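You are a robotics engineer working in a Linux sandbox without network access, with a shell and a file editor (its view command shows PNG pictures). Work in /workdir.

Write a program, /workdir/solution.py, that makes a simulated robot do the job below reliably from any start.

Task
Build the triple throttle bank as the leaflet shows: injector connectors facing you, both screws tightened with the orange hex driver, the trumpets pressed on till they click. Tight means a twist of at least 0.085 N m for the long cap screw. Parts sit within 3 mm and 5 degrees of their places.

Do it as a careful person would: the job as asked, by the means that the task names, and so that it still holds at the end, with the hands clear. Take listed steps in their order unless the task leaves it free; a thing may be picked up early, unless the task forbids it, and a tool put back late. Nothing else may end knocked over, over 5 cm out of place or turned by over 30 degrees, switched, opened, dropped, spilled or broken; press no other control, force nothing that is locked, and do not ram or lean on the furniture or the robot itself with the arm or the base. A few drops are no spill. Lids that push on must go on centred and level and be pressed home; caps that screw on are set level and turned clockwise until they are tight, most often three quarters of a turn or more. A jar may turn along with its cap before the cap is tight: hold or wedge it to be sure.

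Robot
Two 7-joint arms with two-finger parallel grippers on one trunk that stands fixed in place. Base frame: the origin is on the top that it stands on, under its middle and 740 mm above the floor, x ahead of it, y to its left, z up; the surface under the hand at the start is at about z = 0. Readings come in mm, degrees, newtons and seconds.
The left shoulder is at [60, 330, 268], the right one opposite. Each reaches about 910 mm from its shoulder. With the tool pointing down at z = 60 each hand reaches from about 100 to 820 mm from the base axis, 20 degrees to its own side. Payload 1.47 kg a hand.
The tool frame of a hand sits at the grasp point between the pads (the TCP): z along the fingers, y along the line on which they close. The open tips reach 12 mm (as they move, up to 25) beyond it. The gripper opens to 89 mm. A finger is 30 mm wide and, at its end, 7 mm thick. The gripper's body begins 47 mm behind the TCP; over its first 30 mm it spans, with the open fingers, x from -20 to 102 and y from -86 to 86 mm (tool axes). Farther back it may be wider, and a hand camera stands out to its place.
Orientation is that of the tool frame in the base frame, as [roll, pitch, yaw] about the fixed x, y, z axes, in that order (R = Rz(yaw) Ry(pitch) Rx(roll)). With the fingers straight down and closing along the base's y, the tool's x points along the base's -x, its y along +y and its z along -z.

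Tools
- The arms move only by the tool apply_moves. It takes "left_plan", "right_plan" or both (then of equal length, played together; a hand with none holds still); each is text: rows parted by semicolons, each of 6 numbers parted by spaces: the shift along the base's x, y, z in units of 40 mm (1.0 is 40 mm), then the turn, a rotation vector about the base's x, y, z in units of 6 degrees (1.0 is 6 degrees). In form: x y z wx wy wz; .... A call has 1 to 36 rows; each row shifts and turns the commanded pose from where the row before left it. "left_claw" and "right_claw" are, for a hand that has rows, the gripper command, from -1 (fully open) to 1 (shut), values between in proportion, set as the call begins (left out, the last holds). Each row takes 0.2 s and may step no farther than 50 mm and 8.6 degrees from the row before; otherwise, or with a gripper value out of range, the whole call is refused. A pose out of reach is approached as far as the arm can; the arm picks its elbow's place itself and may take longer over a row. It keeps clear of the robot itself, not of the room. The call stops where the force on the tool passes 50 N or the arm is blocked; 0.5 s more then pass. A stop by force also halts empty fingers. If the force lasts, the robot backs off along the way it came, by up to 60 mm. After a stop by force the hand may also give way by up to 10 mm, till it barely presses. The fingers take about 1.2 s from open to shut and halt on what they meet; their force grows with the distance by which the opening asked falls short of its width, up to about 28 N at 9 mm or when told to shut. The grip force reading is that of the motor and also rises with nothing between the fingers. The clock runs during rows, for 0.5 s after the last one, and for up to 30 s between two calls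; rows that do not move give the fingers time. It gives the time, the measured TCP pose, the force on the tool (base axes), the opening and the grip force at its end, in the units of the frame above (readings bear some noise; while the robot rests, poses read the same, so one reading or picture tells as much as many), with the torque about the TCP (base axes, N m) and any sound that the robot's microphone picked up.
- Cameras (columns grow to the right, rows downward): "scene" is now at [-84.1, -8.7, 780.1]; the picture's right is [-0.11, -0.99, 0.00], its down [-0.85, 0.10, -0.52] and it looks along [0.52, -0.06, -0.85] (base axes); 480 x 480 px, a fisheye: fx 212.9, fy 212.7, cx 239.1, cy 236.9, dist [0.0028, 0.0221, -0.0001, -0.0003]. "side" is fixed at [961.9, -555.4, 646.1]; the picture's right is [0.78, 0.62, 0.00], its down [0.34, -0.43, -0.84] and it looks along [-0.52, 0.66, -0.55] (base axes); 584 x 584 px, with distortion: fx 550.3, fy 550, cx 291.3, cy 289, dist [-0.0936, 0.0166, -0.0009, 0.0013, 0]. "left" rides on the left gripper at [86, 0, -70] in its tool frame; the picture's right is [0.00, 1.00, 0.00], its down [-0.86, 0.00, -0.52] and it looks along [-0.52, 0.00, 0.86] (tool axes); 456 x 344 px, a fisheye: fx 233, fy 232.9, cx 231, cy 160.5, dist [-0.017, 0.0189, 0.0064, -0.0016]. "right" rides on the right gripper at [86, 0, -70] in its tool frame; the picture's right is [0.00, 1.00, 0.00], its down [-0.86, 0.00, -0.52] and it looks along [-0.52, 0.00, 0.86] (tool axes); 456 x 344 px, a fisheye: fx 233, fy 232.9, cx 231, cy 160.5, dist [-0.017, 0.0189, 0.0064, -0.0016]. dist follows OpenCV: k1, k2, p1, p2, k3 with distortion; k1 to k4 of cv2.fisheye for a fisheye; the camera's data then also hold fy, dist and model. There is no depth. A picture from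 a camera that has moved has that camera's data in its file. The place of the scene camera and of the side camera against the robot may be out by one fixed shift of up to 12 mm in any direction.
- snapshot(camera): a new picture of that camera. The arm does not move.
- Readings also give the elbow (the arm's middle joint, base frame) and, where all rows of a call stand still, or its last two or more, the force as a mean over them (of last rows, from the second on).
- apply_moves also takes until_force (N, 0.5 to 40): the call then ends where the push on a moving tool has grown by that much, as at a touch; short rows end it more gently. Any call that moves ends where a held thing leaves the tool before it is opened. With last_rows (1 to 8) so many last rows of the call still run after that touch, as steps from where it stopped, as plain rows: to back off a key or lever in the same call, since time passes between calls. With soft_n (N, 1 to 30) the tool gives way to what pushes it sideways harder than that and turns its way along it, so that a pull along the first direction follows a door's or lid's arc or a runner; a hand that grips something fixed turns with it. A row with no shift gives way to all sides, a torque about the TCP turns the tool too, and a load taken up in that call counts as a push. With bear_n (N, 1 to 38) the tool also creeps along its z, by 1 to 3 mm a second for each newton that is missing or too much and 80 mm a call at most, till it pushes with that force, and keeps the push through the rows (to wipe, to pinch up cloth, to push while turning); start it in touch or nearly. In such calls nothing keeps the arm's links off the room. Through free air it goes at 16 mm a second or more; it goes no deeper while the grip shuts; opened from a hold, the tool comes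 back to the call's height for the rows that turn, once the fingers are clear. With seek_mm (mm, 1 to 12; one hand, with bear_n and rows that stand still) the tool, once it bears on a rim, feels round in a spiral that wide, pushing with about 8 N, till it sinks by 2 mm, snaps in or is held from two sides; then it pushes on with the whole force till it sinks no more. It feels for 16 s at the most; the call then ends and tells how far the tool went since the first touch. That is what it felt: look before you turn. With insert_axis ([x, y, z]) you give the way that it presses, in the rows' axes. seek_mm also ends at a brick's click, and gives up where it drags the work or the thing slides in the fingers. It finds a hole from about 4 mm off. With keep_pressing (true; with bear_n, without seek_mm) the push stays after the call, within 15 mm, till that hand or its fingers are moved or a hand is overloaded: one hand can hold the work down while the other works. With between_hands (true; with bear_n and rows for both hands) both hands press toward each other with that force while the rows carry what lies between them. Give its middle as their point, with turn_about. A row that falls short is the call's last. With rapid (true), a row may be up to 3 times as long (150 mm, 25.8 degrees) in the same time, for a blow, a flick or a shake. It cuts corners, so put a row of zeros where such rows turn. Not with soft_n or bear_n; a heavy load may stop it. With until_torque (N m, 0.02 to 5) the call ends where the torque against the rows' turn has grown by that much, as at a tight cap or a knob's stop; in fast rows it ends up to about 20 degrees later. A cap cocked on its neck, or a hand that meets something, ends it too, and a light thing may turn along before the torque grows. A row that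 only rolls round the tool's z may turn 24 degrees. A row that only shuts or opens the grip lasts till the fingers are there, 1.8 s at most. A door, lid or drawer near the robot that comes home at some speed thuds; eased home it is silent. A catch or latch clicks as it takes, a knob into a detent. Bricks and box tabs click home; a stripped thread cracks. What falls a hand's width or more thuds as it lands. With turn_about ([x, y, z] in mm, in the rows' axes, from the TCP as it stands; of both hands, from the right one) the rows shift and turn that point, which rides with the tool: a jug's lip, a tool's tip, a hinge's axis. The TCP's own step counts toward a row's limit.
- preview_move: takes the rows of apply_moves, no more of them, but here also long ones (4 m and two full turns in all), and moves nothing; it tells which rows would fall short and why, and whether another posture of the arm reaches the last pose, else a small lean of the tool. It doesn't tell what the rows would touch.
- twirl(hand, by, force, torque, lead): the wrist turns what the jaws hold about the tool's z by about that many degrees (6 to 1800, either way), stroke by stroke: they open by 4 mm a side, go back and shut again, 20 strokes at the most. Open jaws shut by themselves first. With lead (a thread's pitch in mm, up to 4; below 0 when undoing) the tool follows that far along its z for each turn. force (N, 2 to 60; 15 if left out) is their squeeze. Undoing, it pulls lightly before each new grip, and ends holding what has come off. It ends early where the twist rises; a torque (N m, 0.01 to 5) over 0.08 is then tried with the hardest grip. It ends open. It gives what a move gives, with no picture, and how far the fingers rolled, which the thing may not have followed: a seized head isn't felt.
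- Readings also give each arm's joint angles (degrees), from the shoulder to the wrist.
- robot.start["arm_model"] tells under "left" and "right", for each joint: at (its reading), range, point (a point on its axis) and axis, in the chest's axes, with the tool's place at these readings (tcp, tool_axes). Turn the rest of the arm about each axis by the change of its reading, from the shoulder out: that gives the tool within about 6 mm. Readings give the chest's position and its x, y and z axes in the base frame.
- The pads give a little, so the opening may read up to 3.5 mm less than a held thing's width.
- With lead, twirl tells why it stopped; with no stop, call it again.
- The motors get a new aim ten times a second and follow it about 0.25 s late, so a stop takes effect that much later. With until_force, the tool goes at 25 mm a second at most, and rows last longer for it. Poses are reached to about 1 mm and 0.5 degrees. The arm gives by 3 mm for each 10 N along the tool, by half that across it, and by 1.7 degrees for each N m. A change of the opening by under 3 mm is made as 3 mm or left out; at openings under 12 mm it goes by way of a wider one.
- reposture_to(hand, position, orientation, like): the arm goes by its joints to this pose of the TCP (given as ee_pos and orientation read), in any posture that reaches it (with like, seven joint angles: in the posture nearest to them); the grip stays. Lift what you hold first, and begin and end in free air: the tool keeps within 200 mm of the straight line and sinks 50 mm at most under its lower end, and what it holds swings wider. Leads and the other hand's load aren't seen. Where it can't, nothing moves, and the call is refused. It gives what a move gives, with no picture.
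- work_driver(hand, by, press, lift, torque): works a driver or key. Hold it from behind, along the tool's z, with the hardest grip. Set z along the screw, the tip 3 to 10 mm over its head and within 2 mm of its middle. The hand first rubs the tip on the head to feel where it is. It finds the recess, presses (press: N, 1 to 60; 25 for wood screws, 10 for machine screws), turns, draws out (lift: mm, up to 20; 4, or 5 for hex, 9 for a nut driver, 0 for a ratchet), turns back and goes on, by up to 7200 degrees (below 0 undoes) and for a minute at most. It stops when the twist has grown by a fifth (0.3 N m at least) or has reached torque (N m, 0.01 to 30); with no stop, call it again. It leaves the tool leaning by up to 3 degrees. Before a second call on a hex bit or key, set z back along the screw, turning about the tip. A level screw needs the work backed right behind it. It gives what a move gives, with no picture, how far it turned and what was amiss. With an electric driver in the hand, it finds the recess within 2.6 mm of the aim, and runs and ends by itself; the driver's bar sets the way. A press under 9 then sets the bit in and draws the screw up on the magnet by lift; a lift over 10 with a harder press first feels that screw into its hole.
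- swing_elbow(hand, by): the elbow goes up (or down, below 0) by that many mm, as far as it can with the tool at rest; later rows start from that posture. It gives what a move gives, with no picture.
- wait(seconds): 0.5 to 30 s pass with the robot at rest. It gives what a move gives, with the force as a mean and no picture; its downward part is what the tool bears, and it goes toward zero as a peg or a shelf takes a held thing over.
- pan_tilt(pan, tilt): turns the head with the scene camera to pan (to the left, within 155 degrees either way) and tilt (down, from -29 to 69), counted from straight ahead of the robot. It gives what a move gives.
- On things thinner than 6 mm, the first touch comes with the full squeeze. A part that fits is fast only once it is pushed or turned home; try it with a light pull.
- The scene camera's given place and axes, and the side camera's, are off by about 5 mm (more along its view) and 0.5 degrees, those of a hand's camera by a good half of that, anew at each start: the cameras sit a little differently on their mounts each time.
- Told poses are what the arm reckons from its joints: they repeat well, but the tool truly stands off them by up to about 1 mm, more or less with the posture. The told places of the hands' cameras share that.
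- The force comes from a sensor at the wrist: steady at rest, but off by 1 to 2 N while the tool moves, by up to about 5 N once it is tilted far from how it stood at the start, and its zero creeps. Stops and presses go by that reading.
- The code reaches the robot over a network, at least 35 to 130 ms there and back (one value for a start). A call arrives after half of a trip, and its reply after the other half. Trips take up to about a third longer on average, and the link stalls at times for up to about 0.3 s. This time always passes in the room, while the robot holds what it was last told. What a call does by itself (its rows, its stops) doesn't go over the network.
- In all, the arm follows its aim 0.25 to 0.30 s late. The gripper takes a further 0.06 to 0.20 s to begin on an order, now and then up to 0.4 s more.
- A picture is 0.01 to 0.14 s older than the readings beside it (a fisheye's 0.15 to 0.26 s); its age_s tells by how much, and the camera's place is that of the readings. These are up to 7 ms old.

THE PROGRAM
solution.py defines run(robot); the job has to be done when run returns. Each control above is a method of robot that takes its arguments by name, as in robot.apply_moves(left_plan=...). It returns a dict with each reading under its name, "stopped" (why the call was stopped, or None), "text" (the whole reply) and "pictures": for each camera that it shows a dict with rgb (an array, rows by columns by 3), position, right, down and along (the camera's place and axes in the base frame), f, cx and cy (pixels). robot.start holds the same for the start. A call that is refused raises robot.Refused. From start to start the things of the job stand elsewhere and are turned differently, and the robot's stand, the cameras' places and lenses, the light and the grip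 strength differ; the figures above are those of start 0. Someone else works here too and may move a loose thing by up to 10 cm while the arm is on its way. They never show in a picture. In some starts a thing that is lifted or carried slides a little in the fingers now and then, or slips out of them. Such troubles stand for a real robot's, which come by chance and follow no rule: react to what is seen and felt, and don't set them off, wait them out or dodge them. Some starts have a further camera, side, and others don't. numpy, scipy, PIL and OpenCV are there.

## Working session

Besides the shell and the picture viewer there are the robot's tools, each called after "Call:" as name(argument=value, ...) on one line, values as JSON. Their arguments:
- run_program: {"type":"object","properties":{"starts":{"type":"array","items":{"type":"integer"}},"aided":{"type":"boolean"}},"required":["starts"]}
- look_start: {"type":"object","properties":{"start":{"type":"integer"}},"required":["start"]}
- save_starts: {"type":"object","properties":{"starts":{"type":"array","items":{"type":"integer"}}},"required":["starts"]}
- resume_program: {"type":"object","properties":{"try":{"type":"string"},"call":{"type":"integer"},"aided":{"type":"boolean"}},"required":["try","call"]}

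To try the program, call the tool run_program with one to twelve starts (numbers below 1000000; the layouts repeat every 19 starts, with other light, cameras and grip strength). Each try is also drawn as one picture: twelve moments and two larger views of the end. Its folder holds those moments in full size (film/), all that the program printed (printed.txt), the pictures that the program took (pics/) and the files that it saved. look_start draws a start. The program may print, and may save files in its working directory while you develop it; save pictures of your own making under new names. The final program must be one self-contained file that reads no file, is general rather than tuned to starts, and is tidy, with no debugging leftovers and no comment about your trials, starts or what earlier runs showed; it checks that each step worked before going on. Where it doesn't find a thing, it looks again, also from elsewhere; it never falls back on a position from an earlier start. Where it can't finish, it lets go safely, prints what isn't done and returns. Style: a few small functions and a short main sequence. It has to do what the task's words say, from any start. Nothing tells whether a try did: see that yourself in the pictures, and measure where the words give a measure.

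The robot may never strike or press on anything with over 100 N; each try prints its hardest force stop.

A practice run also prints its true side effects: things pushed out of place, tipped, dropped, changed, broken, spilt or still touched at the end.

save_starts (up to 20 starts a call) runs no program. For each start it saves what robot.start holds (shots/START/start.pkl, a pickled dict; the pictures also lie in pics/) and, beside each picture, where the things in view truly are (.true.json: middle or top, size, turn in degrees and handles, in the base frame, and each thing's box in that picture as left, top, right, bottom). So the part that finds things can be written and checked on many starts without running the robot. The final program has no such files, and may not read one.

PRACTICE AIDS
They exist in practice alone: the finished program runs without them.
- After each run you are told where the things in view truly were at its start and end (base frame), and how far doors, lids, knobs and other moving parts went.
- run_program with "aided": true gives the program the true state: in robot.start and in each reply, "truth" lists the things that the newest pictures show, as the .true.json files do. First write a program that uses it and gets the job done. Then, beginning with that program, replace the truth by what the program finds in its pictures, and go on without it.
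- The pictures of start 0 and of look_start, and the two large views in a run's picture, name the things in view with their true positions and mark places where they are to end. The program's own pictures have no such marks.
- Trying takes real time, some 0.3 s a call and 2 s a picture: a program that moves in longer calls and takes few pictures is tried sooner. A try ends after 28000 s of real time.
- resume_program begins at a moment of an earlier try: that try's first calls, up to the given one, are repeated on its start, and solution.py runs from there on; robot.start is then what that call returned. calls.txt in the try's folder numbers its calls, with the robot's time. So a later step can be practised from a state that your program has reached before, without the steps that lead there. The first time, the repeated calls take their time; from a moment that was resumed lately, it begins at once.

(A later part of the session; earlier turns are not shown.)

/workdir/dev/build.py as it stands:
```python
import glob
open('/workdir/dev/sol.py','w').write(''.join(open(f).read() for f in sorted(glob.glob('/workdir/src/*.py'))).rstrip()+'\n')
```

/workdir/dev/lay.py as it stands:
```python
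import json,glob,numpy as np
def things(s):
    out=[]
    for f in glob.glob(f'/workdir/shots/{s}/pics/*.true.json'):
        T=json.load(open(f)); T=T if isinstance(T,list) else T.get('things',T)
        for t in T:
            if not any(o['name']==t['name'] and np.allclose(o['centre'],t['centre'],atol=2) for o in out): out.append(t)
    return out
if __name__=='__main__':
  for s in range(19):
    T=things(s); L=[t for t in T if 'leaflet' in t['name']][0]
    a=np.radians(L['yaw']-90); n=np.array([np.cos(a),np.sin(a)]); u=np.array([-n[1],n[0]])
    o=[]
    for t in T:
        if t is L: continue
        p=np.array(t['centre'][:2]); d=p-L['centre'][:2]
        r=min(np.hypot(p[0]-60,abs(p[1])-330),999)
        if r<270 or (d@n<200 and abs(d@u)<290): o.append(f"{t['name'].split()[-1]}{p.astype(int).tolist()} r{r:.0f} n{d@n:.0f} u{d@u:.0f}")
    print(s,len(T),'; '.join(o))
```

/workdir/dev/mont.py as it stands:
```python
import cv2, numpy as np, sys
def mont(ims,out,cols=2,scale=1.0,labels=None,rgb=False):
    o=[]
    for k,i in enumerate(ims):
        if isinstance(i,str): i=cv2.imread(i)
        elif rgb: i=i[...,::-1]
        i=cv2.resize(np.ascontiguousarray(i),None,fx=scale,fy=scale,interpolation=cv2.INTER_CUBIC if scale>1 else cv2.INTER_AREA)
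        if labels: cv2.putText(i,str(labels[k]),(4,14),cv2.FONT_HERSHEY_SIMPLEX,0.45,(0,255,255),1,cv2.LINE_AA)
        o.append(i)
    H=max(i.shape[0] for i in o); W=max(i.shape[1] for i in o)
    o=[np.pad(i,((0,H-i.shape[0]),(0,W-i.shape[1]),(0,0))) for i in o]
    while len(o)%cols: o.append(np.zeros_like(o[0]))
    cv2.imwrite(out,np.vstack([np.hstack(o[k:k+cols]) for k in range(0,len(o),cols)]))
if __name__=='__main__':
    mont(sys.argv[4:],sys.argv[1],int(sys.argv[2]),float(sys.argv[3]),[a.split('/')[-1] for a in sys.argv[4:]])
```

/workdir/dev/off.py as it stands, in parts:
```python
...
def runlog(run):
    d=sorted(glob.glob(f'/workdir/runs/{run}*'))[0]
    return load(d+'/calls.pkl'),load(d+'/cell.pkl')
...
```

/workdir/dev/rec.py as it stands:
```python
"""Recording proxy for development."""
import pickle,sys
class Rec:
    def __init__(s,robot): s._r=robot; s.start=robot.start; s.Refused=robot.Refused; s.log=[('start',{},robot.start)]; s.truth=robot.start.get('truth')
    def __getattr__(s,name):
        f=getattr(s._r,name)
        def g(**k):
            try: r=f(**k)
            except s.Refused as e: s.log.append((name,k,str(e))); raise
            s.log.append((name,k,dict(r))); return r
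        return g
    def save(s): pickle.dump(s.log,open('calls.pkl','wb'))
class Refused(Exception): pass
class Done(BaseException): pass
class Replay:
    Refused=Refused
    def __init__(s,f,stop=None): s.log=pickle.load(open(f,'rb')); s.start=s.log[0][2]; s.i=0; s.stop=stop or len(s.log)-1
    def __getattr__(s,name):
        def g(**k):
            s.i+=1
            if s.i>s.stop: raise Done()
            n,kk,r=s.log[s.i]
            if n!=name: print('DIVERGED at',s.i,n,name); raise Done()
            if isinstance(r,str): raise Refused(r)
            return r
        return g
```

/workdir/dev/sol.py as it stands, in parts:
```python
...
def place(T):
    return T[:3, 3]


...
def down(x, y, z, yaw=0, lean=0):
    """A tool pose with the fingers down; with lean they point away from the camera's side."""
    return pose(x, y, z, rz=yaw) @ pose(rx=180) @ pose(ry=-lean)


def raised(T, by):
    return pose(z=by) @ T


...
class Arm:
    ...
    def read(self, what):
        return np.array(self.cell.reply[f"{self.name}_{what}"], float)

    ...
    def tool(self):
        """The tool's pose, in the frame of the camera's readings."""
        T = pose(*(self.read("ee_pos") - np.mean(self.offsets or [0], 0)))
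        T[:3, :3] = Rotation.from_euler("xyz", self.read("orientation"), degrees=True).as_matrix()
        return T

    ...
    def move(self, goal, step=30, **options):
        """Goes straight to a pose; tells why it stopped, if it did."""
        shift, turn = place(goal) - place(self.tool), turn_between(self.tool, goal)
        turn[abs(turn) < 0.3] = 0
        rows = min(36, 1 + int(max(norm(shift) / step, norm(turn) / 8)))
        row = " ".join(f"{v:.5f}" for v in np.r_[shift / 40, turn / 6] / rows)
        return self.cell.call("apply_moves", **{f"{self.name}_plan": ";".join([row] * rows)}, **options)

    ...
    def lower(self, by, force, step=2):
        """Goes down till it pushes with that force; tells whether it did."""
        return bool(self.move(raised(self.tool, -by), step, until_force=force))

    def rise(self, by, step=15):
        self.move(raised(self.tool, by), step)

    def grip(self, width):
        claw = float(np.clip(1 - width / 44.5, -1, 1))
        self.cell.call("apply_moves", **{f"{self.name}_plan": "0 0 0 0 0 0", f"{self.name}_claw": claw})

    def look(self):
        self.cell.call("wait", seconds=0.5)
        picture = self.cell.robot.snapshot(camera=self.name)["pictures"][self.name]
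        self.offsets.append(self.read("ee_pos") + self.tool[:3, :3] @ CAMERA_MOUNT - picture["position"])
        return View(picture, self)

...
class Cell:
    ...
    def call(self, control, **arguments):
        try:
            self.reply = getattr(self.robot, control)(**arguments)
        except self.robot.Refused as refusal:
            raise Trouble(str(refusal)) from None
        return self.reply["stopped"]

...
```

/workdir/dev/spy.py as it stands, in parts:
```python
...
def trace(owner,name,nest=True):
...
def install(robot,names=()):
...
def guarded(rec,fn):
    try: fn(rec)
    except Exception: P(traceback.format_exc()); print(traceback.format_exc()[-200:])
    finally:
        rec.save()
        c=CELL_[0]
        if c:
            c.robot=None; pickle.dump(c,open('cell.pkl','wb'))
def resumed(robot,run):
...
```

View /workdir/my/seal_press.png

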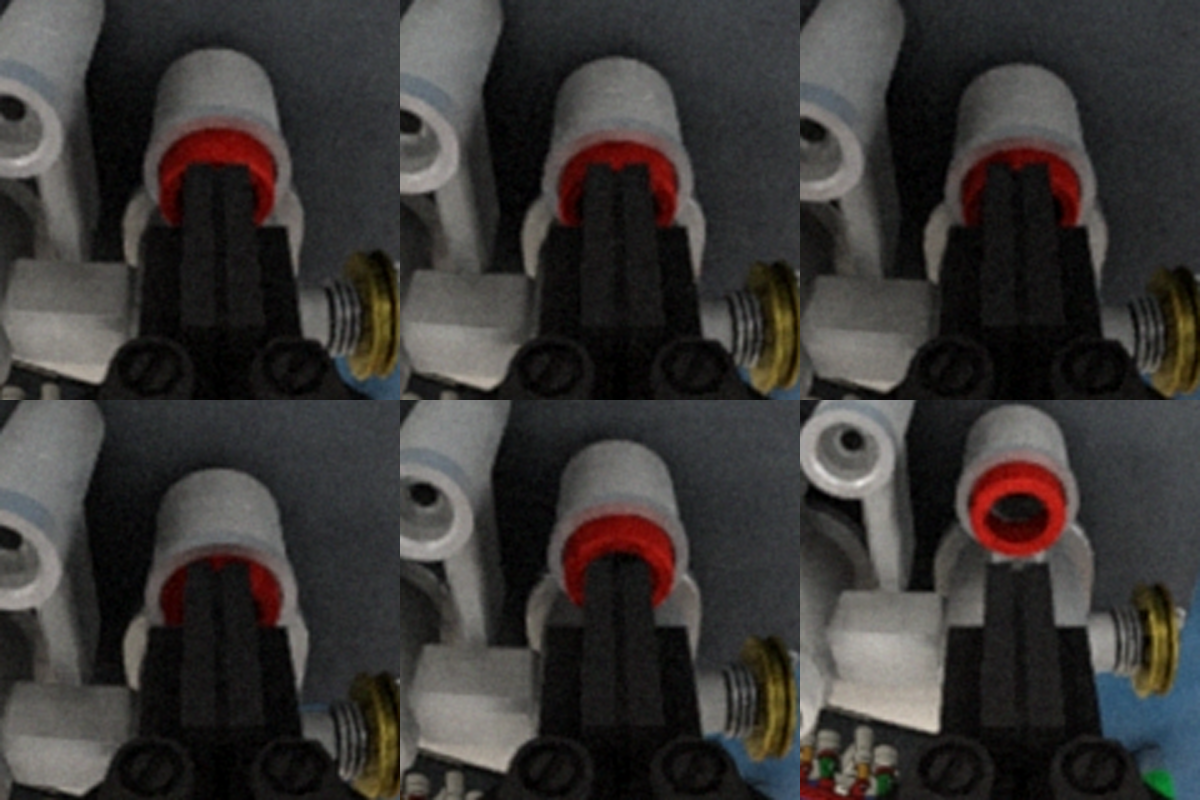

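```bash
cd /workdir && python3 - <<'E'
import sys; sys.path.insert(0,'/workdir/dev')
from off import *
L,c=runlog('028_start10')
for i,(n,k,r) in enumerate(L):
    T=[t for t in r.get('truth') or [] if 'seal' in t['name'] and abs(t['centre'][0]-450)<9]
    if T: print(i,n,r.get('right_ee_pos'),r.get('right_contact_force'),T[0]['centre'],T[0]['size'],T[0]['foot_top_z'],T[0]['tilt'])
E
grep -l -i "seal" runs/00*/printed.txt runs/01*/printed.txt 2>/dev/null | head -20
```

```text
0 start [449.3, -104.8, 92.2] [0.3, -0.2, 0.0] [450.0, -105.0, 52.0] [25.0, 25.0, 12.0] [46.0, 58.0] 0
1 apply_moves [448.7, -105.2, 83.8] [-0.1, -0.2, -0.2] [450.0, -105.0, 52.0] [25.0, 25.0, 12.0] [46.0, 58.0] 0
2 wait [448.7, -105.1, 83.9] [0.0, -0.2, -0.1] [450.0, -105.0, 52.0] [25.0, 25.0, 12.0] [46.0, 58.0] 0
3 snapshot None None [450.0, -105.0, 52.0] [25.0, 25.0, 12.0] [46.0, 58.0] 0
4 apply_moves [448.7, -105.2, 82.2] [0.1, -0.6, 0.0] [450.0, -105.0, 52.0] [25.0, 25.0, 12.0] [46.0, 58.0] 0
5 apply_moves [449.0, -105.0, 81.8] [-0.9, -1.2, 3.3] [450.0, -105.0, 52.0] [25.0, 25.0, 12.0] [46.0, 58.0] 0
6 apply_moves [449.2, -104.8, 81.5] [-3.5, -2.6, 7.9] [450.0, -105.0, 52.0] [25.0, 25.0, 12.0] [45.0, 58.0] 0
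7 apply_moves [449.2, -105.0, 80.7] [-4.1, -3.1, 9.4] [450.0, -105.0, 51.0] [25.0, 25.0, 12.0] [45.0, 57.0] 0
8 wait [449.2, -105.0, 80.5] [-3.8, -3.0, 9.0] [450.0, -105.0, 51.0] [25.0, 25.0, 12.0] [45.0, 57.0] 0
9 snapshot None None [450.0, -105.0, 51.0] [25.0, 25.0, 12.0] [45.0, 57.0] 0
10 apply_moves [449.7, -104.7, 78.4] [-4.6, -4.0, 13.9] [450.0, -105.0, 50.0] [25.0, 25.0, 12.0] [44.0, 56.0] 0
11 apply_moves [450.0, -104.7, 77.7] [-3.3, -3.9, 12.7] [450.0, -105.0, 50.0] [25.0, 25.0, 12.0] [44.0, 56.0] 0
12 apply_moves [450.8, -104.5, 79.2] [-1.2, -0.9, 4.5] [450.0, -105.0, 50.0] [25.0, 25.0, 12.0] [44.0, 56.0] 0
13 wait [450.8, -104.5, 79.5] [-1.4, -1.1, 5.6] [450.0, -105.0, 50.0] [25.0, 25.0, 12.0] [44.0, 56.0] 0
14 snapshot None None [450.0, -105.0, 50.0] [25.0, 25.0, 12.0] [44.0, 56.0] 0
15 apply_moves [450.8, -104.5, 79.0] [-1.5, -2.0, 7.8] [450.0, -105.0, 50.0] [25.0, 25.0, 12.0] [44.0, 56.0] 0
16 apply_moves [450.8, -104.3, 78.0] [-2.1, -2.5, 9.7] [450.0, -105.0, 50.0] [25.0, 25.0, 12.0] [44.0, 56.0] 0
17 apply_moves [450.6, -104.5, 77.2] [-3.7, -3.5, 13.1] [450.0, -105.0, 49.0] [25.0, 25.0, 12.0] [43.0, 55.0] 0
18 wait [450.6, -104.4, 77.2] [-3.7, -3.7, 13.5] [450.0, -105.0, 49.0] [25.0, 25.0, 12.0] [43.0, 55.0] 0
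19 snapshot None None [450.0, -105.0, 49.0] [25.0, 25.0, 12.0] [43.0, 55.0] 0
20 apply_moves [450.5, -104.4, 78.0] [-2.6, -3.0, 10.7] [450.0, -105.0, 50.0] [25.0, 25.0, 12.0] [44.0, 56.0] 0
21 apply_moves [450.5, -104.4, 78.4] [-1.8, -2.5, 9.0] [450.0, -105.0, 50.0] [25.0, 25.0, 12.0] [44.0, 56.0] 0
22 apply_moves [450.6, -104.1, 79.6] [-0.1, -1.6, 5.2] [450.0, -105.0, 50.0] [25.0, 25.0, 12.0] [44.0, 56.0] 0
23 apply_moves [450.8, -104.4, 80.4] [-1.1, -1.4, 4.6] [450.0, -105.0, 51.0] [25.0, 25.0, 12.0] [45.0, 57.0] 0
24 apply_moves [450.2, -104.6, 81.5] [0.0, -0.6, -0.3] [450.0, -105.0, 51.0] [25.0, 25.0, 12.0] [45.0, 57.0] 0
25 apply_moves [450.2, -104.6, 83.3] [0.0, -0.3, 0.3] [450.0, -105.0, 51.0] [25.0, 25.0, 12.0] [45.0, 57.0] 0
26 apply_moves [450.3, -104.6, 85.2] [0.1, -0.4, -0.1] [450.0, -105.0, 51.0] [25.0, 25.0, 12.0] [45.0, 57.0] 0
27 apply_moves [450.4, -104.6, 87.2] [-0.1, -0.5, -0.3] [450.0, -105.0, 51.0] [25.0, 25.0, 12.0] [45.0, 57.0] 0
28 apply_moves [450.2, -104.6, 89.2] [-0.1, -0.5, -0.1] [450.0, -105.0, 51.0] [25.0, 25.0, 12.0] [45.0, 57.0] 0
29 apply_moves [450.3, -104.7, 91.1] [-0.2, -0.6, -0.1] [450.0, -105.0, 51.0] [25.0, 25.0, 12.0] [45.0, 57.0] 0
30 wait [450.2, -104.7, 91.0] [-0.2, -0.5, 0.0] [450.0, -105.0, 51.0] [25.0, 25.0, 12.0] [45.0, 57.0] 0
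31 snapshot None None [450.0, -105.0, 51.0] [25.0, 25.0, 12.0] [45.0, 57.0] 0
32 apply_moves [450.2, -104.7, 88.9] [-0.3, -0.4, -0.2] [450.0, -105.0, 51.0] [25.0, 25.0, 12.0] [45.0, 57.0] 0
33 apply_moves [450.4, -104.9, 87.0] [0.0, -0.3, -0.3] [450.0, -105.0, 51.0] [25.0, 25.0, 12.0] [45.0, 57.0] 0
34 apply_moves [450.1, -104.6, 85.1] [-0.1, -0.4, 0.1] [450.0, -105.0, 51.0] [25.0, 25.0, 12.0] [45.0, 57.0] 0
35 apply_moves [450.5, -104.7, 82.8] [0.0, -0.4, 0.1] [450.0, -105.0, 51.0] [25.0, 25.0, 12.0] [45.0, 57.0] 0
36 apply_moves [450.5, -104.7, 80.9] [-0.1, -0.6, 0.0] [450.0, -105.0, 51.0] [25.0, 25.0, 12.0] [45.0, 57.0] 0
37 apply_moves [450.6, -104.6, 80.8] [-0.3, -0.6, 2.2] [450.0, -105.0, 51.0] [25.0, 25.0, 12.0] [45.0, 57.0] 0
38 apply_moves [450.7, -104.5, 80.5] [-2.2, -1.8, 6.8] [450.0, -105.0, 51.0] [25.0, 25.0, 12.0] [45.0, 57.0] 0
39 apply_moves [450.6, -104.6, 79.3] [-3.4, -2.5, 9.1] [450.0, -105.0, 50.0] [25.0, 25.0, 12.0] [44.0, 56.0] 0
40 apply_moves [451.0, -104.4, 79.3] [-0.5, -0.5, 4.0] [450.0, -105.0, 50.0] [25.0, 25.0, 12.0] [44.0, 56.0] 0
41 apply_moves [451.1, -104.4, 79.3] [-1.9, -1.1, 6.4] [450.0, -105.0, 50.0] [25.0, 25.0, 12.0] [44.0, 56.0] 0
42 apply_moves [450.9, -104.2, 115.7] [-0.2, -0.4, 0.2] [450.0, -105.0, 51.0] [25.0, 25.0, 12.0] [45.0, 57.0] 0
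43 wait [451.0, -104.2, 115.6] [-0.2, -0.4, 0.3] [450.0, -105.0, 51.0] [25.0, 25.0, 12.0] [45.0, 57.0] 0
44 snapshot None None [450.0, -105.0, 51.0] [25.0, 25.0, 12.0] [45.0, 57.0] 0
runs/002_start0/printed.txt
runs/003_start0/printed.txt
runs/006_start4/printed.txt
runs/007_start4/printed.txt
runs/008_start4/printed.txt
runs/011_start3/printed.txt
runs/012_start4/printed.txt
runs/015_start4/printed.txt
```

```bash
cd /workdir && python3 - <<'E'
import sys; sys.path.insert(0,'/workdir/dev')
from off import *
for run in ('026_start0','026_start3','026_start10','026_start1'):
  L,c=runlog(run); print(run)
  for i,(n,k,r) in enumerate(L[:330]):
    if isinstance(r,str) or n!='apply_moves': continue
    h='right' if 'right_plan' in k else 'left'
    p=np.array(r[h+'_ee_pos'])
    T=[t for t in r.get('truth') or [] if 'seal' in t['name'] and norm(t['centre'][:2]-p[:2])<12 and t['centre'][2]>40]
    if T and p[2]<93 and (r[h+'_width']<1 or k.get('until_force')==4): print(' ',i,p,r[h+'_contact_force'],r[h+'_width'],k.get('until_force'),T[0]['centre'],T[0]['foot_top_z'],T[0]['tilt'],(r['stopped'] or '')[:18], r.get('heard'))
E
```

```text
026_start0
  81 [450.2  -5.4  78.8] [1.3, 0.8, -1.2] 21.7 4 [450.0, -5.0, 54.0] [48.0, 60.0] 0 stopped in row 7 ( None
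  85 [449.8  -5.1  80.7] [-1.6, -1.2, 4.4] 0.0 20 [450.0, -5.0, 52.0] [46.0, 58.0] 1 stopped in row 21  None
  86 [449.5  -4.9  89.2] [0.0, -0.1, 0.4] 0.0 None [450.0, -5.0, 52.0] [45.0, 58.0] 1  None
  87 [450.5  -4.8  79.4] [-1.1, -0.6, 3.1] 0.0 26 [450.0, -5.0, 51.0] [45.0, 57.0] 0 stopped in row 20  None
  88 [450.4  -5.   89. ] [-0.3, 0.0, 0.0] 0.0 None [450.0, -5.0, 51.0] [45.0, 57.0] 0  None
  122 [449.5  74.6  77.8] [1.2, 1.2, -1.8] 22.0 4 [450.0, 75.0, 54.0] [48.0, 60.0] 0 stopped in row 7 ( None
  126 [449.4  75.2  81.4] [-1.0, -0.6, 1.9] 0.0 20 [450.0, 75.0, 52.0] [46.0, 58.0] 1 stopped in row 20  None
  127 [448.8  74.5  90.6] [-0.1, 0.1, 0.0] 0.0 None [450.0, 75.0, 52.0] [46.0, 58.0] 1  None
  128 [449.2  74.8  81.4] [-0.6, -0.6, 2.0] 0.0 26 [450.0, 75.0, 52.0] [45.0, 58.0] 1 stopped in row 20  None
  129 [449.2  74.9  90.7] [0.1, 0.2, 0.4] 0.0 None [450.0, 75.0, 52.0] [45.0, 58.0] 1  None
  130 [449.6  75.4  79.4] [-0.4, 0.2, 2.8] 0.0 32 [450.0, 75.0, 50.0] [44.0, 56.0] 0 stopped in row 23  None
  131 [448.9  74.9  88.3] [0.4, 0.2, 0.0] 0.0 None [450.0, 75.0, 51.0] [45.0, 57.0] 0  None
  178 [449.5 155.7  77.5] [-0.5, -0.3, 3.8] 22.0 4 [450.0, 156.0, 52.0] [46.0, 58.0] 0  None
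  181 [449.2 155.   89. ] [0.1, 0.7, 0.0] 0.0 None [450.0, 155.0, 52.0] [46.0, 58.0] 0  None
  182 [451.  156.6  78.9] [-0.6, -0.4, 4.0] 0.0 20 [450.0, 155.0, 50.0] [44.0, 56.0] 0 stopped in row 18  None
  183 [449.6 155.5  86. ] [0.3, 0.2, 0.1] 0.0 None [450.0, 155.0, 51.0] [45.0, 57.0] 0  None
026_start3
  84 [ 450.6 -105.1   78. ] [0.0, 0.0, 0.0] 22.0 4 [451.0, -105.0, 53.0] [47.0, 59.0] 0 stopped in row 7 ( None
  87 [ 450.4 -105.5   92.7] [0.0, -0.2, -0.2] 0.0 None [450.0, -105.0, 53.0] [47.0, 59.0] 0  None
  88 [ 449.7 -105.2   82.1] [-2.2, -0.9, 3.9] 0.0 20 [450.0, -105.0, 52.0] [46.0, 59.0] 1 stopped in row 17  None
  89 [ 449.7 -105.8   91.2] [-0.2, -0.3, -0.3] 0.0 None [450.0, -105.0, 52.0] [46.0, 59.0] 1  None
  90 [ 451.1 -104.7   80.1] [-1.6, -1.1, 5.6] 0.0 26 [450.0, -105.0, 50.0] [44.0, 56.0] 0 stopped in row 21  None
  91 [ 450.2 -106.2   87.3] [-0.1, -0.2, -0.1] 0.0 None [450.0, -105.0, 51.0] [45.0, 57.0] 0  None
  128 [449.7 -25.4  77.9] [1.0, 0.3, -1.2] 22.0 4 [450.0, -26.0, 54.0] [48.0, 60.0] 0 stopped in row 7 ( None
  131 [449.1 -25.5  92.7] [0.1, -0.4, -0.1] 0.0 None [450.0, -26.0, 54.0] [48.0, 60.0] 0  None
  132 [449.5 -24.5  81.7] [-1.7, -1.7, 4.6] 0.0 20 [450.0, -25.0, 52.0] [45.0, 58.0] 1 stopped in row 20  None
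  133 [449.1 -25.3  90.2] [-0.2, -0.3, -0.3] 0.0 None [450.0, -25.0, 52.0] [45.0, 58.0] 1  None
  134 [450.8 -24.2  80. ] [-1.3, -1.5, 4.6] 0.0 26 [451.0, -25.0, 50.0] [44.0, 56.0] 0 stopped in row 19  None
  135 [450.6 -24.5  86.9] [0.0, -0.3, -0.2] 0.0 None [451.0, -25.0, 51.0] [45.0, 57.0] 0  None
  173 [444.   55.5  79. ] [1.1, 0.3, -1.2] 22.0 4 [450.0, 55.0, 54.0] [47.0, 60.0] 1 stopped in row 7 ( None
  177 [444.   54.5  81.3] [-1.1, -1.9, 3.4] 0.0 20 [450.0, 55.0, 51.0] [45.0, 58.0] 3 stopped in row 20  None
  178 [443.3  55.5  89.9] [0.3, -0.2, -0.3] 0.0 None [450.0, 55.0, 51.0] [45.0, 58.0] 2  None
  179 [443.4  55.7  79.8] [-1.6, -1.9, 3.3] 0.0 26 [450.0, 55.0, 50.0] [44.0, 56.0] 0 stopped in row 21  None
  180 [442.9  55.4  87.9] [0.1, -0.3, -0.4] 0.0 None [450.0, 55.0, 51.0] [45.0, 57.0] 0  None
026_start10
  80 [ 449.6 -104.5   77.2] [0.4, -0.2, -0.9] 22.0 4 [450.0, -104.0, 52.0] [46.0, 58.0] 1 stopped in row 7 ( None
  83 [ 449.2 -104.8   92. ] [0.3, -0.2, 0.0] 0.0 None [450.0, -105.0, 52.0] [46.0, 58.0] 0  None
  84 [ 452.  -103.2   79.2] [-1.6, -1.3, 4.4] 0.0 20 [450.0, -105.0, 50.0] [44.0, 56.0] 0 stopped in row 20  None
  85 [ 452.  -103.    87.9] [0.2, -0.2, -0.1] 0.0 None [450.0, -105.0, 51.0] [45.0, 57.0] 0  None
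  111 [449.8 -25.   78.8] [0.6, -0.1, -0.6] 22.0 4 [450.0, -24.0, 54.0] [48.0, 60.0] 0 stopped in row 7 ( None
  115 [449.8 -25.6  81.1] [-1.6, -2.0, 3.6] 0.0 20 [450.0, -25.0, 52.0] [45.0, 59.0] 3 stopped in row 21  None
  116 [448.4 -25.6  89.7] [-0.1, -0.5, 0.0] 0.0 None [450.0, -25.0, 52.0] [45.0, 59.0] 3  None
  117 [449.9 -24.3  79.5] [-0.2, -1.0, 3.9] 0.0 26 [450.0, -25.0, 50.0] [44.0, 56.0] 0 stopped in row 22  None
  118 [448.7 -25.6  87. ] [0.1, -0.4, -0.1] 0.0 None [450.0, -25.0, 51.0] [45.0, 57.0] 0  None
  180 [450.7  52.8  77.7] [1.7, 0.6, -2.0] 22.0 4 [450.0, 54.0, 54.0] [47.0, 60.0] 1 stopped in row 7 ( None
  183 [450.8  53.4  92.7] [0.8, -0.9, -0.3] 0.0 None [450.0, 54.0, 54.0] [47.0, 60.0] 1  None
  184 [450.9  54.2  80.3] [-0.2, -0.3, 2.4] 0.0 20 [451.0, 55.0, 51.0] [45.0, 57.0] 0 stopped in row 22  None
  185 [450.   53.   88.5] [0.2, -1.0, -0.5] 0.0 None [451.0, 55.0, 51.0] [45.0, 57.0] 0  None
026_start1
  109 [ 450.6 -104.6   79.1] [0.8, -0.1, -0.2] 22.0 4 [450.0, -105.0, 54.0] [48.0, 60.0] 0 stopped in row 7 ( None
  113 [ 451.2 -104.    82.4] [-0.9, -1.1, 3.9] 0.0 20 [450.0, -105.0, 52.0] [46.0, 58.0] 1 stopped in row 18  None
  114 [ 450.2 -104.8   91.2] [0.4, -0.6, 0.3] 0.0 None [450.0, -105.0, 52.0] [46.0, 58.0] 1  None
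  115 [ 450.1 -104.2   80.1] [-1.7, -1.8, 3.8] 0.0 26 [450.0, -105.0, 50.0] [44.0, 56.0] 0 stopped in row 21  None
  116 [ 449.9 -104.2   89.1] [0.4, -0.4, 0.2] 0.0 None [450.0, -105.0, 51.0] [45.0, 57.0] 0  None
  219 [451.3 -24.5  77.1] [0.9, 0.3, -0.7] 22.0 4 [451.0, -25.0, 54.0] [47.0, 60.0] 1 stopped in row 7 ( None
  222 [450.2 -25.2  92.2] [0.0, -0.3, 0.0] 0.0 None [451.0, -25.0, 54.0] [47.0, 60.0] 1  None
  223 [451.  -24.2  82.3] [-1.8, -1.3, 3.7] 0.0 20 [450.0, -25.0, 53.0] [46.0, 59.0] 2 stopped in row 19  None
  224 [450.4 -24.6  90.3] [0.1, 0.1, 0.0] 0.0 None [450.0, -25.0, 53.0] [46.0, 59.0] 3  None
  225 [450.7 -24.5  81.5] [-2.1, -1.9, 5.4] 0.0 26 [450.0, -25.0, 51.0] [45.0, 58.0] 2 stopped in row 21  None
  226 [449.8 -24.8  89.6] [0.2, -0.2, -0.1] 0.0 None [450.0, -25.0, 51.0] [45.0, 58.0] 2  None
  227 [452.  -23.2  80.2] [0.7, -0.2, 4.4] 0.0 32 [450.0, -25.0, 50.0] [44.0, 56.0] 0 stopped in row 23  None
  228 [450.4 -25.2  86. ] [0.2, -0.1, 0.0] 0.0 None [450.0, -25.0, 51.0] [45.0, 57.0] 0  None
```

```bash
cd /workdir && cat > solution.py <<'E'
import sys; sys.path.insert(0,'/workdir/dev')
import sol, spy
from sol import *
def main(robot):
    c=spy.resumed(robot,'026_start10'); a=c.arms[0]; a.held=None
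    rng=np.random.default_rng(0)
    def truth():
        t=[t for t in c.reply['truth'] if 'seal' in t['name'] and abs(t['centre'][0]-450)<9]
        return t and (t[0]['foot_top_z'],t[0]['tilt'])
    def st(d): return c.call('apply_moves',right_plan=f'0 0 {d/40} 0 0 0;0 0 0 0 0 0;0 0 0 0 0 0')
    for w in (8,13,17):
        a.move(down(449.6,-104.8,88)); a.grip(w)
        a.move(down(449.6,-104.8,83))
        for i in range(8):
            st(-2); spy.P('   ',truth())
        for k in range(6):
            a.move(down(449.6+rng.normal()*.5,-104.8+rng.normal()*.5,86))
            a.lower(30,28,1.2)
    a.rise(40); a.look()
def run(robot): spy.guarded(spy.install(robot), main)
E
```

```text
(no output)
```

Call:
resume_program(try="026_start10", call=83, aided=true)

```text
start 10: the program ran to its end; ended at 222 s after 72 calls; force stops 5, the hardest at 56 N; side effects: none; picture: runs/029_start10/film.png
truly, at the start (base frame, mm): seat seal middle [541.0, -240.0, 6.0], turned -88.0 degrees; rail injector middle [249.0, -178.0, 34.0], turned 154.0 degrees; seat seal middle [193.0, -354.0, 6.0], turned 89.0 degrees; rail injector middle [498.0, -17.0, 34.0], turned -68.0 degrees; seat seal middle [569.0, -290.0, 6.0], turned -114.0 degrees; rail injector middle [300.0, -314.0, 34.0], turned -60.0 degrees; rail spacer middle [573.0, -333.0, 15.0], turned 56.0 degrees; rail spacer middle [501.0, -461.0, 15.0], turned -169.0 degrees; fuel rail middle [604.0, -3.0, 16.0], turned 88.0 degrees; long cap screw middle [490.0, 203.0, 30.0], turned 90.0 degrees; long cap screw middle [490.0, 247.0, 30.0], turned 90.0 degrees; intake trumpet middle [598.0, 170.0, 23.0], turned 25.0 degrees; intake trumpet middle [412.0, 244.0, 23.0], turned 167.0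 degrees; intake trumpet middle [361.0, 462.0, 23.0], turned -47.0 degrees; large hex driver middle [570.0, 325.0, 80.0], turned 90.0 degrees; triple bank leaflet middle [232.0, 81.0, 133.0], turned 91.0 degrees
truly, at the end (base frame, mm): seat seal middle [541.0, -240.0, 6.0], turned -88.0 degrees; rail injector middle [249.0, -178.0, 34.0], turned 154.0 degrees; seat seal middle [193.0, -354.0, 6.0], turned 89.0 degrees; rail injector middle [498.0, -17.0, 34.0], turned -68.0 degrees; seat seal middle [450.0, -105.0, 51.0], turned -66.0 degrees; rail injector middle [300.0, -314.0, 34.0], turned -60.0 degrees; rail spacer middle [573.0, -333.0, 15.0], turned 56.0 degrees; rail spacer middle [501.0, -461.0, 15.0], turned -169.0 degrees; fuel rail middle [604.0, -3.0, 16.0], turned 88.0 degrees; long cap screw middle [490.0, 203.0, 30.0], turned 90.0 degrees; long cap screw middle [490.0, 247.0, 30.0], turned 90.0 degrees; intake trumpet middle [598.0, 170.0, 23.0], turned 25.0 degrees; intake trumpet middle [412.0, 244.0, 23.0], turned 167.0 degrees; intake trumpet middle [361.0, 462.0, 23.0], turned -47.0 degrees; triple bank leaflet middle [232.0, 81.0, 133.0], turned 91.0 degrees; large hex driver middle [570.0, 325.0, 80.0], turned 90.0 degrees
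```

```bash
cd /workdir && cat > dev/tr.sh <<'E'
#!/bin/bash
# usage: tr.sh run pattern-from nlines [cols]
d=$(ls -d /workdir/runs/${1}* | head -1); sed -n "/$2/,\$p" $d/trace.txt | head -${3:-80} | sed "s/{'until_force': \([0-9]*\)}/uf\1/; s/{'[a-z]*_claw': \(.\{3,4\}\)[0-9]*}/claw\1/; s/'stopped': .stopped in row \([0-9]*\) ([a-z]* hand): the force on the tool changed by as much.*tool got./TOUCH r\1/; s/'stopped': .stopped in row \([0-9]*\) ([a-z]* hand): the force on the tool passed its limit at \([0-9]*\) N.*measured one./SPIKE \2 r\1/; s/ apply / /; s/^ *//" | cut -c1-${4:-190}
E
dev/tr.sh 029 '#1 ' 200 | grep -v "repos" | paste -sd' ' | sed 's/ #/\n#/g' | cut -c1-170
```

```text
#1 106s r [449.4 -105.1 88.0 h-0.3 t0.4] F [0.3 0.  0.1] w 0.0  
#2 107s r [449.3 -104.9 88.0 h-0.3 t0.4] F [ 0.1 -0.1  0. ] w 8.0 claw0.82 
#3 108s r [449.5 -104.7 82.7 h-0.3 t0.4] F [ 0.1 -0.7  0.2] w 8.0  
#4 109s r [450.0 -104.4 82.4 h-0.3 t0.4] F [-1.5 -1.5  3.6] w 8.0   ([46.0, 58.0], 0)
#5 110s r [450.0 -104.5 82.2 h-0.3 t0.3] F [-2.8 -2.3  6.5] w 8.0   ([46.0, 58.0], 0)
#6 111s r [450.2 -104.6 81.2 h-0.3 t0.4] F [-3.7 -3.   8.7] w 8.0   ([45.0, 57.0], 0)
#7 113s r [450.4 -104.5 80.3 h-0.3 t0.4] F [-3.1 -3.3  9.6] w 8.0   ([44.0, 56.0], 0)
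#8 114s r [450.1 -104.6 78.6 h-0.2 t0.4] F [-2.8 -1.9 10.4] w 8.0   ([44.0, 56.0], 0)
#9 115s r [452.3 -102.8 78.3 h-0.1 t0.6] F [-0.2  0.5 11.9] w 8.0   ([43.0, 55.0], 0)
#10 116s r [452.3 -102.9 77.9 h-0.1 t0.6] F [-1.3  0.3 14.5] w 8.0   ([43.0, 55.0], 0)
#11 117s r [452.5 -102.8 77.5 h-0.1 t0.5] F [-3.  -0.6 18.7] w 8.0   ([43.0, 55.0], 0)
#12 118s r [449.7 -105.8 79.7 h-0.1 t0.5] F [3.7 1.5 5.5] w 7.6  
#13 121s r [450.2 -104.9 79.5 h-0.0] F [-2.1 -1.3  6.7] w 8.0 uf28 {TOUCH r13}
#14 122s r [449.6 -105.4 83.0 h0.0] F [-0.2 -0.4  0.1] w 8.0  
#15 126s r [451.3 -103.5 79.9 h-0.0] F [-0.9 -0.5  5.9] w 8.0 uf28 {TOUCH r17}
#16 128s r [448.2 -105.3 83.5 h0.0] F [ 0.2 -0.5 -0.2] w 8.0  
#17 130s r [447.8 -105.3 80.8 h-0.0] F [-0.8 -0.7  3.2] w 8.0 uf28 {SPIKE 50 r10}
#18 132s r [449.9 -104.1 84.4 h0.0] F [-0.2 -0.4 -0.2] w 8.0  
#19 135s r [450.4 -103.4 79.2 h0.0] F [-1.3 -0.7  3.1] w 8.0 uf28 {SPIKE 50 r14}
#20 136s r [448.8 -105.7 84.8 h0.0] F [ 0.3 -0.7  0. ] w 8.0  
#21 140s r [450.9 -103.9 80.2 h0.0] F [-0.4 -0.7  4.4] w 8.0 uf28 {SPIKE 56 r14}
#22 140s r [447.9 -105.4 82.6 h0.0] F [ 0.3 -0.4 -0.1] w 8.0  
#23 144s r [452.5 -102.2 80.2 h0.1 t0.6] F [-1.1 -1.1  3.8] w 8.0 uf28 {TOUCH r13}
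#24 144s r [448.6 -105.3 85.9 h0.1] F [-0.2 -0.4 -0.3] w 8.0  
#25 145s r [448.6 -105.3 85.8 h0.1] F [-0.2 -0.6 -0.1] w 12.8 claw0.70 
#26 146s r [450.5 -104.4 83.7 h0.1] F [ 0.  -0.3 -0.3] w 12.8  
#27 147s r [449.6 -104.8 81.7 h0.1] F [ 0.1 -0.5  0.8] w 12.8   ([45.0, 57.0], 0)
#28 148s r [449.7 -104.7 81.5 h0.1] F [-1.7 -1.4  4.2] w 13.2   ([45.0, 57.0], 0)
#29 150s r [450.1 -104.1 80.7 h0.1] F [-3.1 -2.1  7.8] w 13.2   ([45.0, 57.0], 0)
#30 151s r [450.0 -104.0 80.0 h0.1] F [-4.  -2.4 10.5] w 13.2   ([44.0, 56.0], 0)
#31 152s r [451.4 -102.9 78.6 h0.2] F [-1.9 -0.2 10.9] w 13.2   ([44.0, 56.0], 0)
#32 153s r [451.6 -103.0 78.3 h0.2] F [-2.6 -0.8 12.8] w 12.8   ([43.0, 55.0], 0)
#33 154s r [451.7 -103.1 77.8 h0.2] F [-4.8 -1.8 17.3] w 12.8   ([43.0, 55.0], 0)
#34 156s r [451.7 -103.0 77.6 h0.2] F [-6.1 -2.6 20. ] w 13.2   ([43.0, 55.0], 0)
#35 156s r [449.7 -104.9 79.6 h0.1 t0.5] F [3.9 0.8 5.9] w 12.8  
#36 160s r [450.1 -103.2 79.4 h0.1 t0.3] F [-0.7 -0.8  6.4] w 12.8 uf28 {TOUCH r14}
#37 161s r [448.5 -106.7 82.5 h0.1] F [ 0.2 -0.3 -0.2] w 12.8  
#38 164s r [450.0 -105.2 80.5 h0.1 t0.4] F [0.6 0.4 3.6] w 12.8 uf28 {TOUCH r12}
#39 164s r [447.5 -106.3 83.4 h0.1] F [ 0.3 -0.4 -0.3] w 12.8  
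#40 167s r [448.8 -104.8 80.4 h0.1] F [-1.1 -1.   4.6] w 12.8 uf28 {TOUCH r12}
#41 168s r [448.1 -105.7 83.7 h0.1] F [ 0.1 -0.6  0.1] w 12.8  
#42 172s r [450.1 -104.1 79.7 h0.1] F [-0.1 -0.2  3.5] w 12.8 uf28 {TOUCH r18}
#43 173s r [447.9 -105.6 82.4 h0.1] F [ 0.7 -0.1  0.2] w 12.8  
#44 177s r [449.7 -104.1 80.1 h0.1 t0.3] F [-0.2 -0.2  4.9] w 12.8 uf28 {TOUCH r15}
#45 178s r [447.1 -106.1 83.0 h0.1] F [ 0.2 -0.3 -0.3] w 12.8  
#46 181s r [449.3 -104.4 80.2 h0.1 t0.4] F [ 0.2 -0.2  3.5] w 12.8 uf28 {TOUCH r15}
#47 182s r [448.1 -106.8 85.3 h0.1] F [ 0.  -0.4 -0.3] w 12.8  
#48 183s r [448.0 -106.7 85.1 h0.1] F [ 0.1 -0.5 -0.1] w 16.8 claw0.61 
#49 184s r [450.0 -104.1 83.7 h0.1] F [ 0.  -0.4 -0.1] w 16.8  
#50 185s r [450.0 -104.5 81.8 h0.1] F [ 0.4 -0.4  0.2] w 16.8   ([45.0, 57.0], 0)
#51 186s r [450.0 -104.4 81.6 h0.1] F [-1.6 -1.2  4.1] w 17.2   ([45.0, 57.0], 0)
#52 187s r [450.0 -104.4 81.5 h0.1] F [-3.5 -2.4  8.3] w 17.2   ([45.0, 57.0], 0)
#53 188s r [450.2 -103.8 80.0 h0.1] F [-4.  -2.6  9.9] w 17.2   ([44.0, 56.0], 0)
#54 190s r [450.5 -104.1 78.9 h0.1 t0.3] F [-2.7 -1.7  9.4] w 17.2   ([44.0, 56.0], 0)
#55 191s r [450.6 -104.0 78.4 h0.1] F [-3.9 -2.4 12.5] w 17.2   ([43.0, 55.0], 0)
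#56 192s r [450.5 -103.8 77.8 h0.0] F [-5.6 -3.2 16.7] w 17.2   ([43.0, 55.0], 0)
#57 193s r [450.5 -103.7 77.5 h0.0] F [-7.1 -4.2 19.9] w 17.6   ([43.0, 55.0], 0)
#58 194s r [450.7 -104.3 79.6 h0.1 t0.3] F [-1.  -0.1  7.4] w 16.8  
#59 197s r [451.4 -104.3 79.6 h0.0 t0.6] F [0.8 0.5 5.3] w 16.8 uf28 {TOUCH r12}
#60 198s r [448.2 -106.5 83.9 h0.0 t0.4] F [ 0.4 -0.7 -0.3] w 16.8  
#61 203s r [449.0 -104.9 79.8 h0.1] F [0.1 0.  5.6] w 17.2 uf28 {TOUCH r18}
#62 204s r [447.4 -107.1 81.7 h0.1 t0.5] F [ 0.1 -0.3 -0.4] w 16.8  
#63 207s r [449.3 -104.8 80.1 h0.2 t0.3] F [-0.6  0.3  5.4] w 17.2 uf28 {TOUCH r15}
#64 208s r [447.7 -107.4 82.6 h0.1 t0.5] F [ 0.2 -0.4  0. ] w 16.8  
#65 212s r [449.9 -104.3 80.0 h0.1 t0.4] F [-0.3  0.   5.3] w 17.2 uf28 {SPIKE 50 r17}
#66 212s r [447.8 -105.4 82.6 h0.1] F [ 0.1 -0.4 -0.2] w 16.8  
#67 215s r [448.9 -104.3 80.3 h0.1] F [-0.8 -0.9  5.3] w 17.2 uf28 {SPIKE 50 r11}
#68 216s r [449.2 -105.0 83.9 h0.1] F [ 0.6 -0.4 -0.1] w 16.8  
#69 220s r [451.0 -103.3 79.8 h0.1] F [-0.1 -0.3  4.9] w 16.8 uf28 {TOUCH r18}
#70 221s r [448.8 -104.9 116.5 h0.1] F [ 0.1 -0.9  0.1] w 16.8  
#72 look TRUE seal [450.0, -105.0, 51.0] y-66.0 t0
```

```bash
cd /workdir && cat > solution.py <<'E'
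import sys; sys.path.insert(0,'/workdir/dev')
import sol, spy
from sol import *
def main(robot):
    c=spy.resumed(robot,'026_start0'); a=c.arms[0]; a.held=None
    def truth():
        t=[t for t in c.reply['truth'] if 'seal' in t['name'] and norm(t['centre'][:2]-place(a.tool)[:2])<9]
        spy.P('   ',t and (t[0]['centre'],t[0]['foot_top_z'],t[0]['tilt']))
    def st(d): return c.call('apply_moves',right_plan=f'0 0 {d/40} 0 0 0;0 0 0 0 0 0;0 0 0 0 0 0')
    truth(); a.grip(0); truth(); a.look()
    for i in range(12):
        s=st(-1.5); truth()
        if s or a.read('contact_force')[2]>34: break
    a.look()
    a.move(raised(a.tool,0.5+a.read('contact_force')[2]/2.1)); truth()
    a.grip(31); truth()
    a.rise(40); a.look()
def run(robot): spy.guarded(spy.install(robot), main)
E
```

```text
(no output)
```

Call:
resume_program(try="026_start0", call=122, aided=true)

```text
start 0: the program ran to its end; ended at 185 s after 22 calls; force stops 1, the hardest at 50 N; side effects: none; picture: runs/030_start0/film.png
truly, at the start (base frame, mm): seat seal middle [520.0, -141.0, 6.0], turned 170.0 degrees; rail injector middle [486.0, -298.0, 34.0], turned 125.0 degrees; seat seal middle [526.0, -53.0, 6.0], turned -125.0 degrees; rail injector middle [448.0, -90.0, 34.0], turned 101.0 degrees; seat seal middle [607.0, -121.0, 6.0], turned 161.0 degrees; rail injector middle [300.0, -252.0, 34.0], turned -69.0 degrees; rail spacer middle [560.0, 48.0, 15.0], turned -28.0 degrees; rail spacer middle [385.0, -102.0, 15.0], turned -65.0 degrees; fuel rail middle [617.0, 83.0, 16.0], turned 91.0 degrees; long cap screw middle [490.0, 303.0, 30.0], turned 90.0 degrees; long cap screw middle [490.0, 347.0, 30.0], turned 90.0 degrees; intake trumpet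 middle [409.0, 280.0, 23.0], turned 95.0 degrees; intake trumpet middle [471.0, 534.0, 23.0], turned 142.0 degrees; intake trumpet middle [527.0, 221.0, 23.0], turned -44.0 degrees; triple bank leaflet middle [227.0, 3.0, 133.0], turned 83.0 degrees; large hex driver middle [570.0, 425.0, 80.0], turned 90.0 degrees
truly, at the end (base frame, mm): seat seal middle [520.0, -141.0, 6.0], turned 170.0 degrees; rail injector middle [486.0, -298.0, 34.0], turned 125.0 degrees; seat seal middle [450.0, 75.0, 51.0], turned -115.0 degrees; rail injector middle [448.0, -90.0, 34.0], turned 101.0 degrees; seat seal middle [450.0, -5.0, 51.0], turned 131.0 degrees; rail injector middle [300.0, -252.0, 34.0], turned -69.0 degrees; rail spacer middle [560.0, 48.0, 15.0], turned -28.0 degrees; rail spacer middle [385.0, -102.0, 15.0], turned -65.0 degrees; fuel rail middle [617.0, 83.0, 16.0], turned 91.0 degrees; long cap screw middle [490.0, 303.0, 30.0], turned 90.0 degrees; long cap screw middle [490.0, 347.0, 30.0], turned 90.0 degrees; intake trumpet middle [409.0, 280.0, 23.0], turned 95.0 degrees; intake trumpet middle [471.0, 534.0, 23.0], turned 142.0 degrees; intake trumpet middle [527.0, 221.0, 23.0], turned -44.0 degrees; triple bank leaflet middle [227.0, 3.0, 133.0], turned 83.0 degrees; large hex driver middle [570.0, 425.0, 80.0], turned 90.0 degrees
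```

```bash
cd /workdir && dev/tr.sh 030 '.' 200 | paste -sd' ' | sed 's/ #/\n#/g' | cut -c1-170
```

```text
([450.0, 75.0, 54.0], [48.0, 60.0], 0)
#1 163s r [450.1 75.2 78.4 h15.3] F [ 0.1  0.7 -2.4] w 14.8 claw1.0  ([450.0, 75.0, 54.0], [48.0, 60.0], 0)
#3 look TRUE seal [450.0, 75.0, 54.0] y-112.0 t0
#4 165s r [450.1 75.3 78.4 h15.4] F [-1.1 -0.8  2.5] w 14.8   ([450.0, 75.0, 54.0], [48.0, 60.0], 0)
#5 167s r [450.2 75.3 78.4 h15.4] F [-1.6 -1.4  4.5] w 14.8   ([450.0, 75.0, 54.0], [48.0, 60.0], 0)
#6 168s r [450.3 75.5 78.2 h15.3] F [-2.  -1.5  6.2] w 14.8   ([450.0, 75.0, 54.0], [48.0, 60.0], 0)
#7 169s r [450.4 76.0 77.4 h15.3 t0.4] F [-1.1 -2.5  7.6] w 14.8   ([450.0, 76.0, 53.0], [47.0, 59.0], 0)
#8 170s r [450.3 76.1 77.0 h15.3 t0.4] F [-1.2 -1.6  8.1] w 14.8   ([450.0, 76.0, 52.0], [46.0, 58.0], 0)
#9 172s r [450.3 76.2 76.2 h15.4] F [-3.9 -3.  11. ] w 14.8   ([450.0, 76.0, 52.0], [46.0, 58.0], 0)
#10 173s r [450.3 76.3 76.2 h15.4 t0.4] F [-3.3 -3.6 12.4] w 14.8   ([450.0, 76.0, 52.0], [46.0, 58.0], 0)
#11 174s r [450.3 76.4 76.1 h15.4] F [-5.9 -5.1 16.2] w 14.8   ([450.0, 76.0, 52.0], [46.0, 58.0], 0)
#12 176s r [450.2 76.5 75.8 h15.3 t0.4] F [-5.2 -5.6 17.4] w 14.8   ([450.0, 76.0, 51.0], [45.0, 57.0], 0)
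#13 177s r [450.4 76.7 75.4 h15.4] F [-7.5 -6.5 19.5] w 14.8   ([450.0, 76.0, 51.0], [45.0, 57.0], 0)
#14 178s r [450.4 76.7 75.4 h15.5 t0.4] F [-8.6 -7.2 23.3] w 14.8   ([450.0, 76.0, 51.0], [45.0, 57.0], 0)
#15 179s r [450.4 76.7 75.4 h15.5 t0.4] F [-9.3 -7.9 24.8] w 14.8   ([450.0, 76.0, 51.0], [45.0, 57.0], 0)
#17 look TRUE seal [450.0, 76.0, 51.0] y-114.0 t0
#18 181s r [450.4 76.6 75.4 h15.5 t0.4] F [1.5 2.7 2.2] w 14.8   ([450.0, 76.0, 51.0], [45.0, 57.0], 0)
#19 183s r [449.4 75.2 73.5 h15.0] F [0.  0.1 0. ] w 30.8 claw0.30  ([450.0, 75.0, 51.0], [45.0, 57.0], 0)
#20 184s r [449.3 74.8 112.8 h15.0] F [0.2 0.5 0.3] w 30.8  
#22 look TRUE seal [450.0, 75.0, 51.0] y-115.0 t0
```

```bash
cd /workdir && cat > solution.py <<'E'
import sys; sys.path.insert(0,'/workdir/dev')
import sol, spy
from sol import *
def main(robot):
    c=spy.resumed(robot,'026_start0'); a=c.arms[0]; a.held=None
    def truth():
        t=[t for t in c.reply['truth'] if 'seal' in t['name'] and norm(t['centre'][:2]-place(a.tool)[:2])<9]
        spy.P('   ',t and (t[0]['foot_top_z'],t[0]['tilt']))
    def st(d): return c.call('apply_moves',right_plan=f'0 0 {d/40} 0 0 0;0 0 0 0 0 0;0 0 0 0 0 0')
    truth(); a.grip(0); truth()
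    for limit in (14,24,36):
        for i in range(25):
            s=st(-2); truth()
            if s or a.read('contact_force')[2]>limit: break
        st(a.read('contact_force')[2]/2.3); truth()
        for i in range(14):
            s=st(1.5); truth()
            if s or a.tool[2,3]>77.6: break
    a.grip(31); truth()
    a.rise(40); a.look()
def run(robot): spy.guarded(spy.install(robot), main)
E
```

```text
(no output)
```

Call:
resume_program(try="026_start0", call=122, aided=true)

```text
start 0: the program ran to its end; ended at 243 s after 65 calls; force stops 0; side effects: none; picture: runs/031_start0/film.png
truly, at the start (base frame, mm): seat seal middle [520.0, -141.0, 6.0], turned 170.0 degrees; rail injector middle [486.0, -298.0, 34.0], turned 125.0 degrees; seat seal middle [526.0, -53.0, 6.0], turned -125.0 degrees; rail injector middle [448.0, -90.0, 34.0], turned 101.0 degrees; seat seal middle [607.0, -121.0, 6.0], turned 161.0 degrees; rail injector middle [300.0, -252.0, 34.0], turned -69.0 degrees; rail spacer middle [560.0, 48.0, 15.0], turned -28.0 degrees; rail spacer middle [385.0, -102.0, 15.0], turned -65.0 degrees; fuel rail middle [617.0, 83.0, 16.0], turned 91.0 degrees; long cap screw middle [490.0, 303.0, 30.0], turned 90.0 degrees; long cap screw middle [490.0, 347.0, 30.0], turned 90.0 degrees; intake trumpet middle [409.0, 280.0, 23.0], turned 95.0 degrees; intake trumpet middle [471.0, 534.0, 23.0], turned 142.0 degrees; intake trumpet middle [527.0, 221.0, 23.0], turned -44.0 degrees; triple bank leaflet middle [227.0, 3.0, 133.0], turned 83.0 degrees; large hex driver middle [570.0, 425.0, 80.0], turned 90.0 degrees
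truly, at the end (base frame, mm): seat seal middle [520.0, -141.0, 6.0], turned 170.0 degrees; rail injector middle [486.0, -298.0, 34.0], turned 125.0 degrees; seat seal middle [450.0, 75.0, 53.0], turned -119.0 degrees; rail injector middle [448.0, -90.0, 34.0], turned 101.0 degrees; seat seal middle [450.0, -5.0, 51.0], turned 131.0 degrees; rail injector middle [300.0, -252.0, 34.0], turned -69.0 degrees; rail spacer middle [560.0, 48.0, 15.0], turned -28.0 degrees; rail spacer middle [385.0, -102.0, 15.0], turned -65.0 degrees; fuel rail middle [617.0, 83.0, 16.0], turned 91.0 degrees; long cap screw middle [490.0, 303.0, 30.0], turned 90.0 degrees; long cap screw middle [490.0, 347.0, 30.0], turned 90.0 degrees; intake trumpet middle [409.0, 280.0, 23.0], turned 95.0 degrees; intake trumpet middle [471.0, 534.0, 23.0], turned 142.0 degrees; intake trumpet middle [527.0, 221.0, 23.0], turned -44.0 degrees; triple bank leaflet middle [227.0, 3.0, 133.0], turned 83.0 degrees; large hex driver middle [570.0, 425.0, 80.0], turned 90.0 degrees
```

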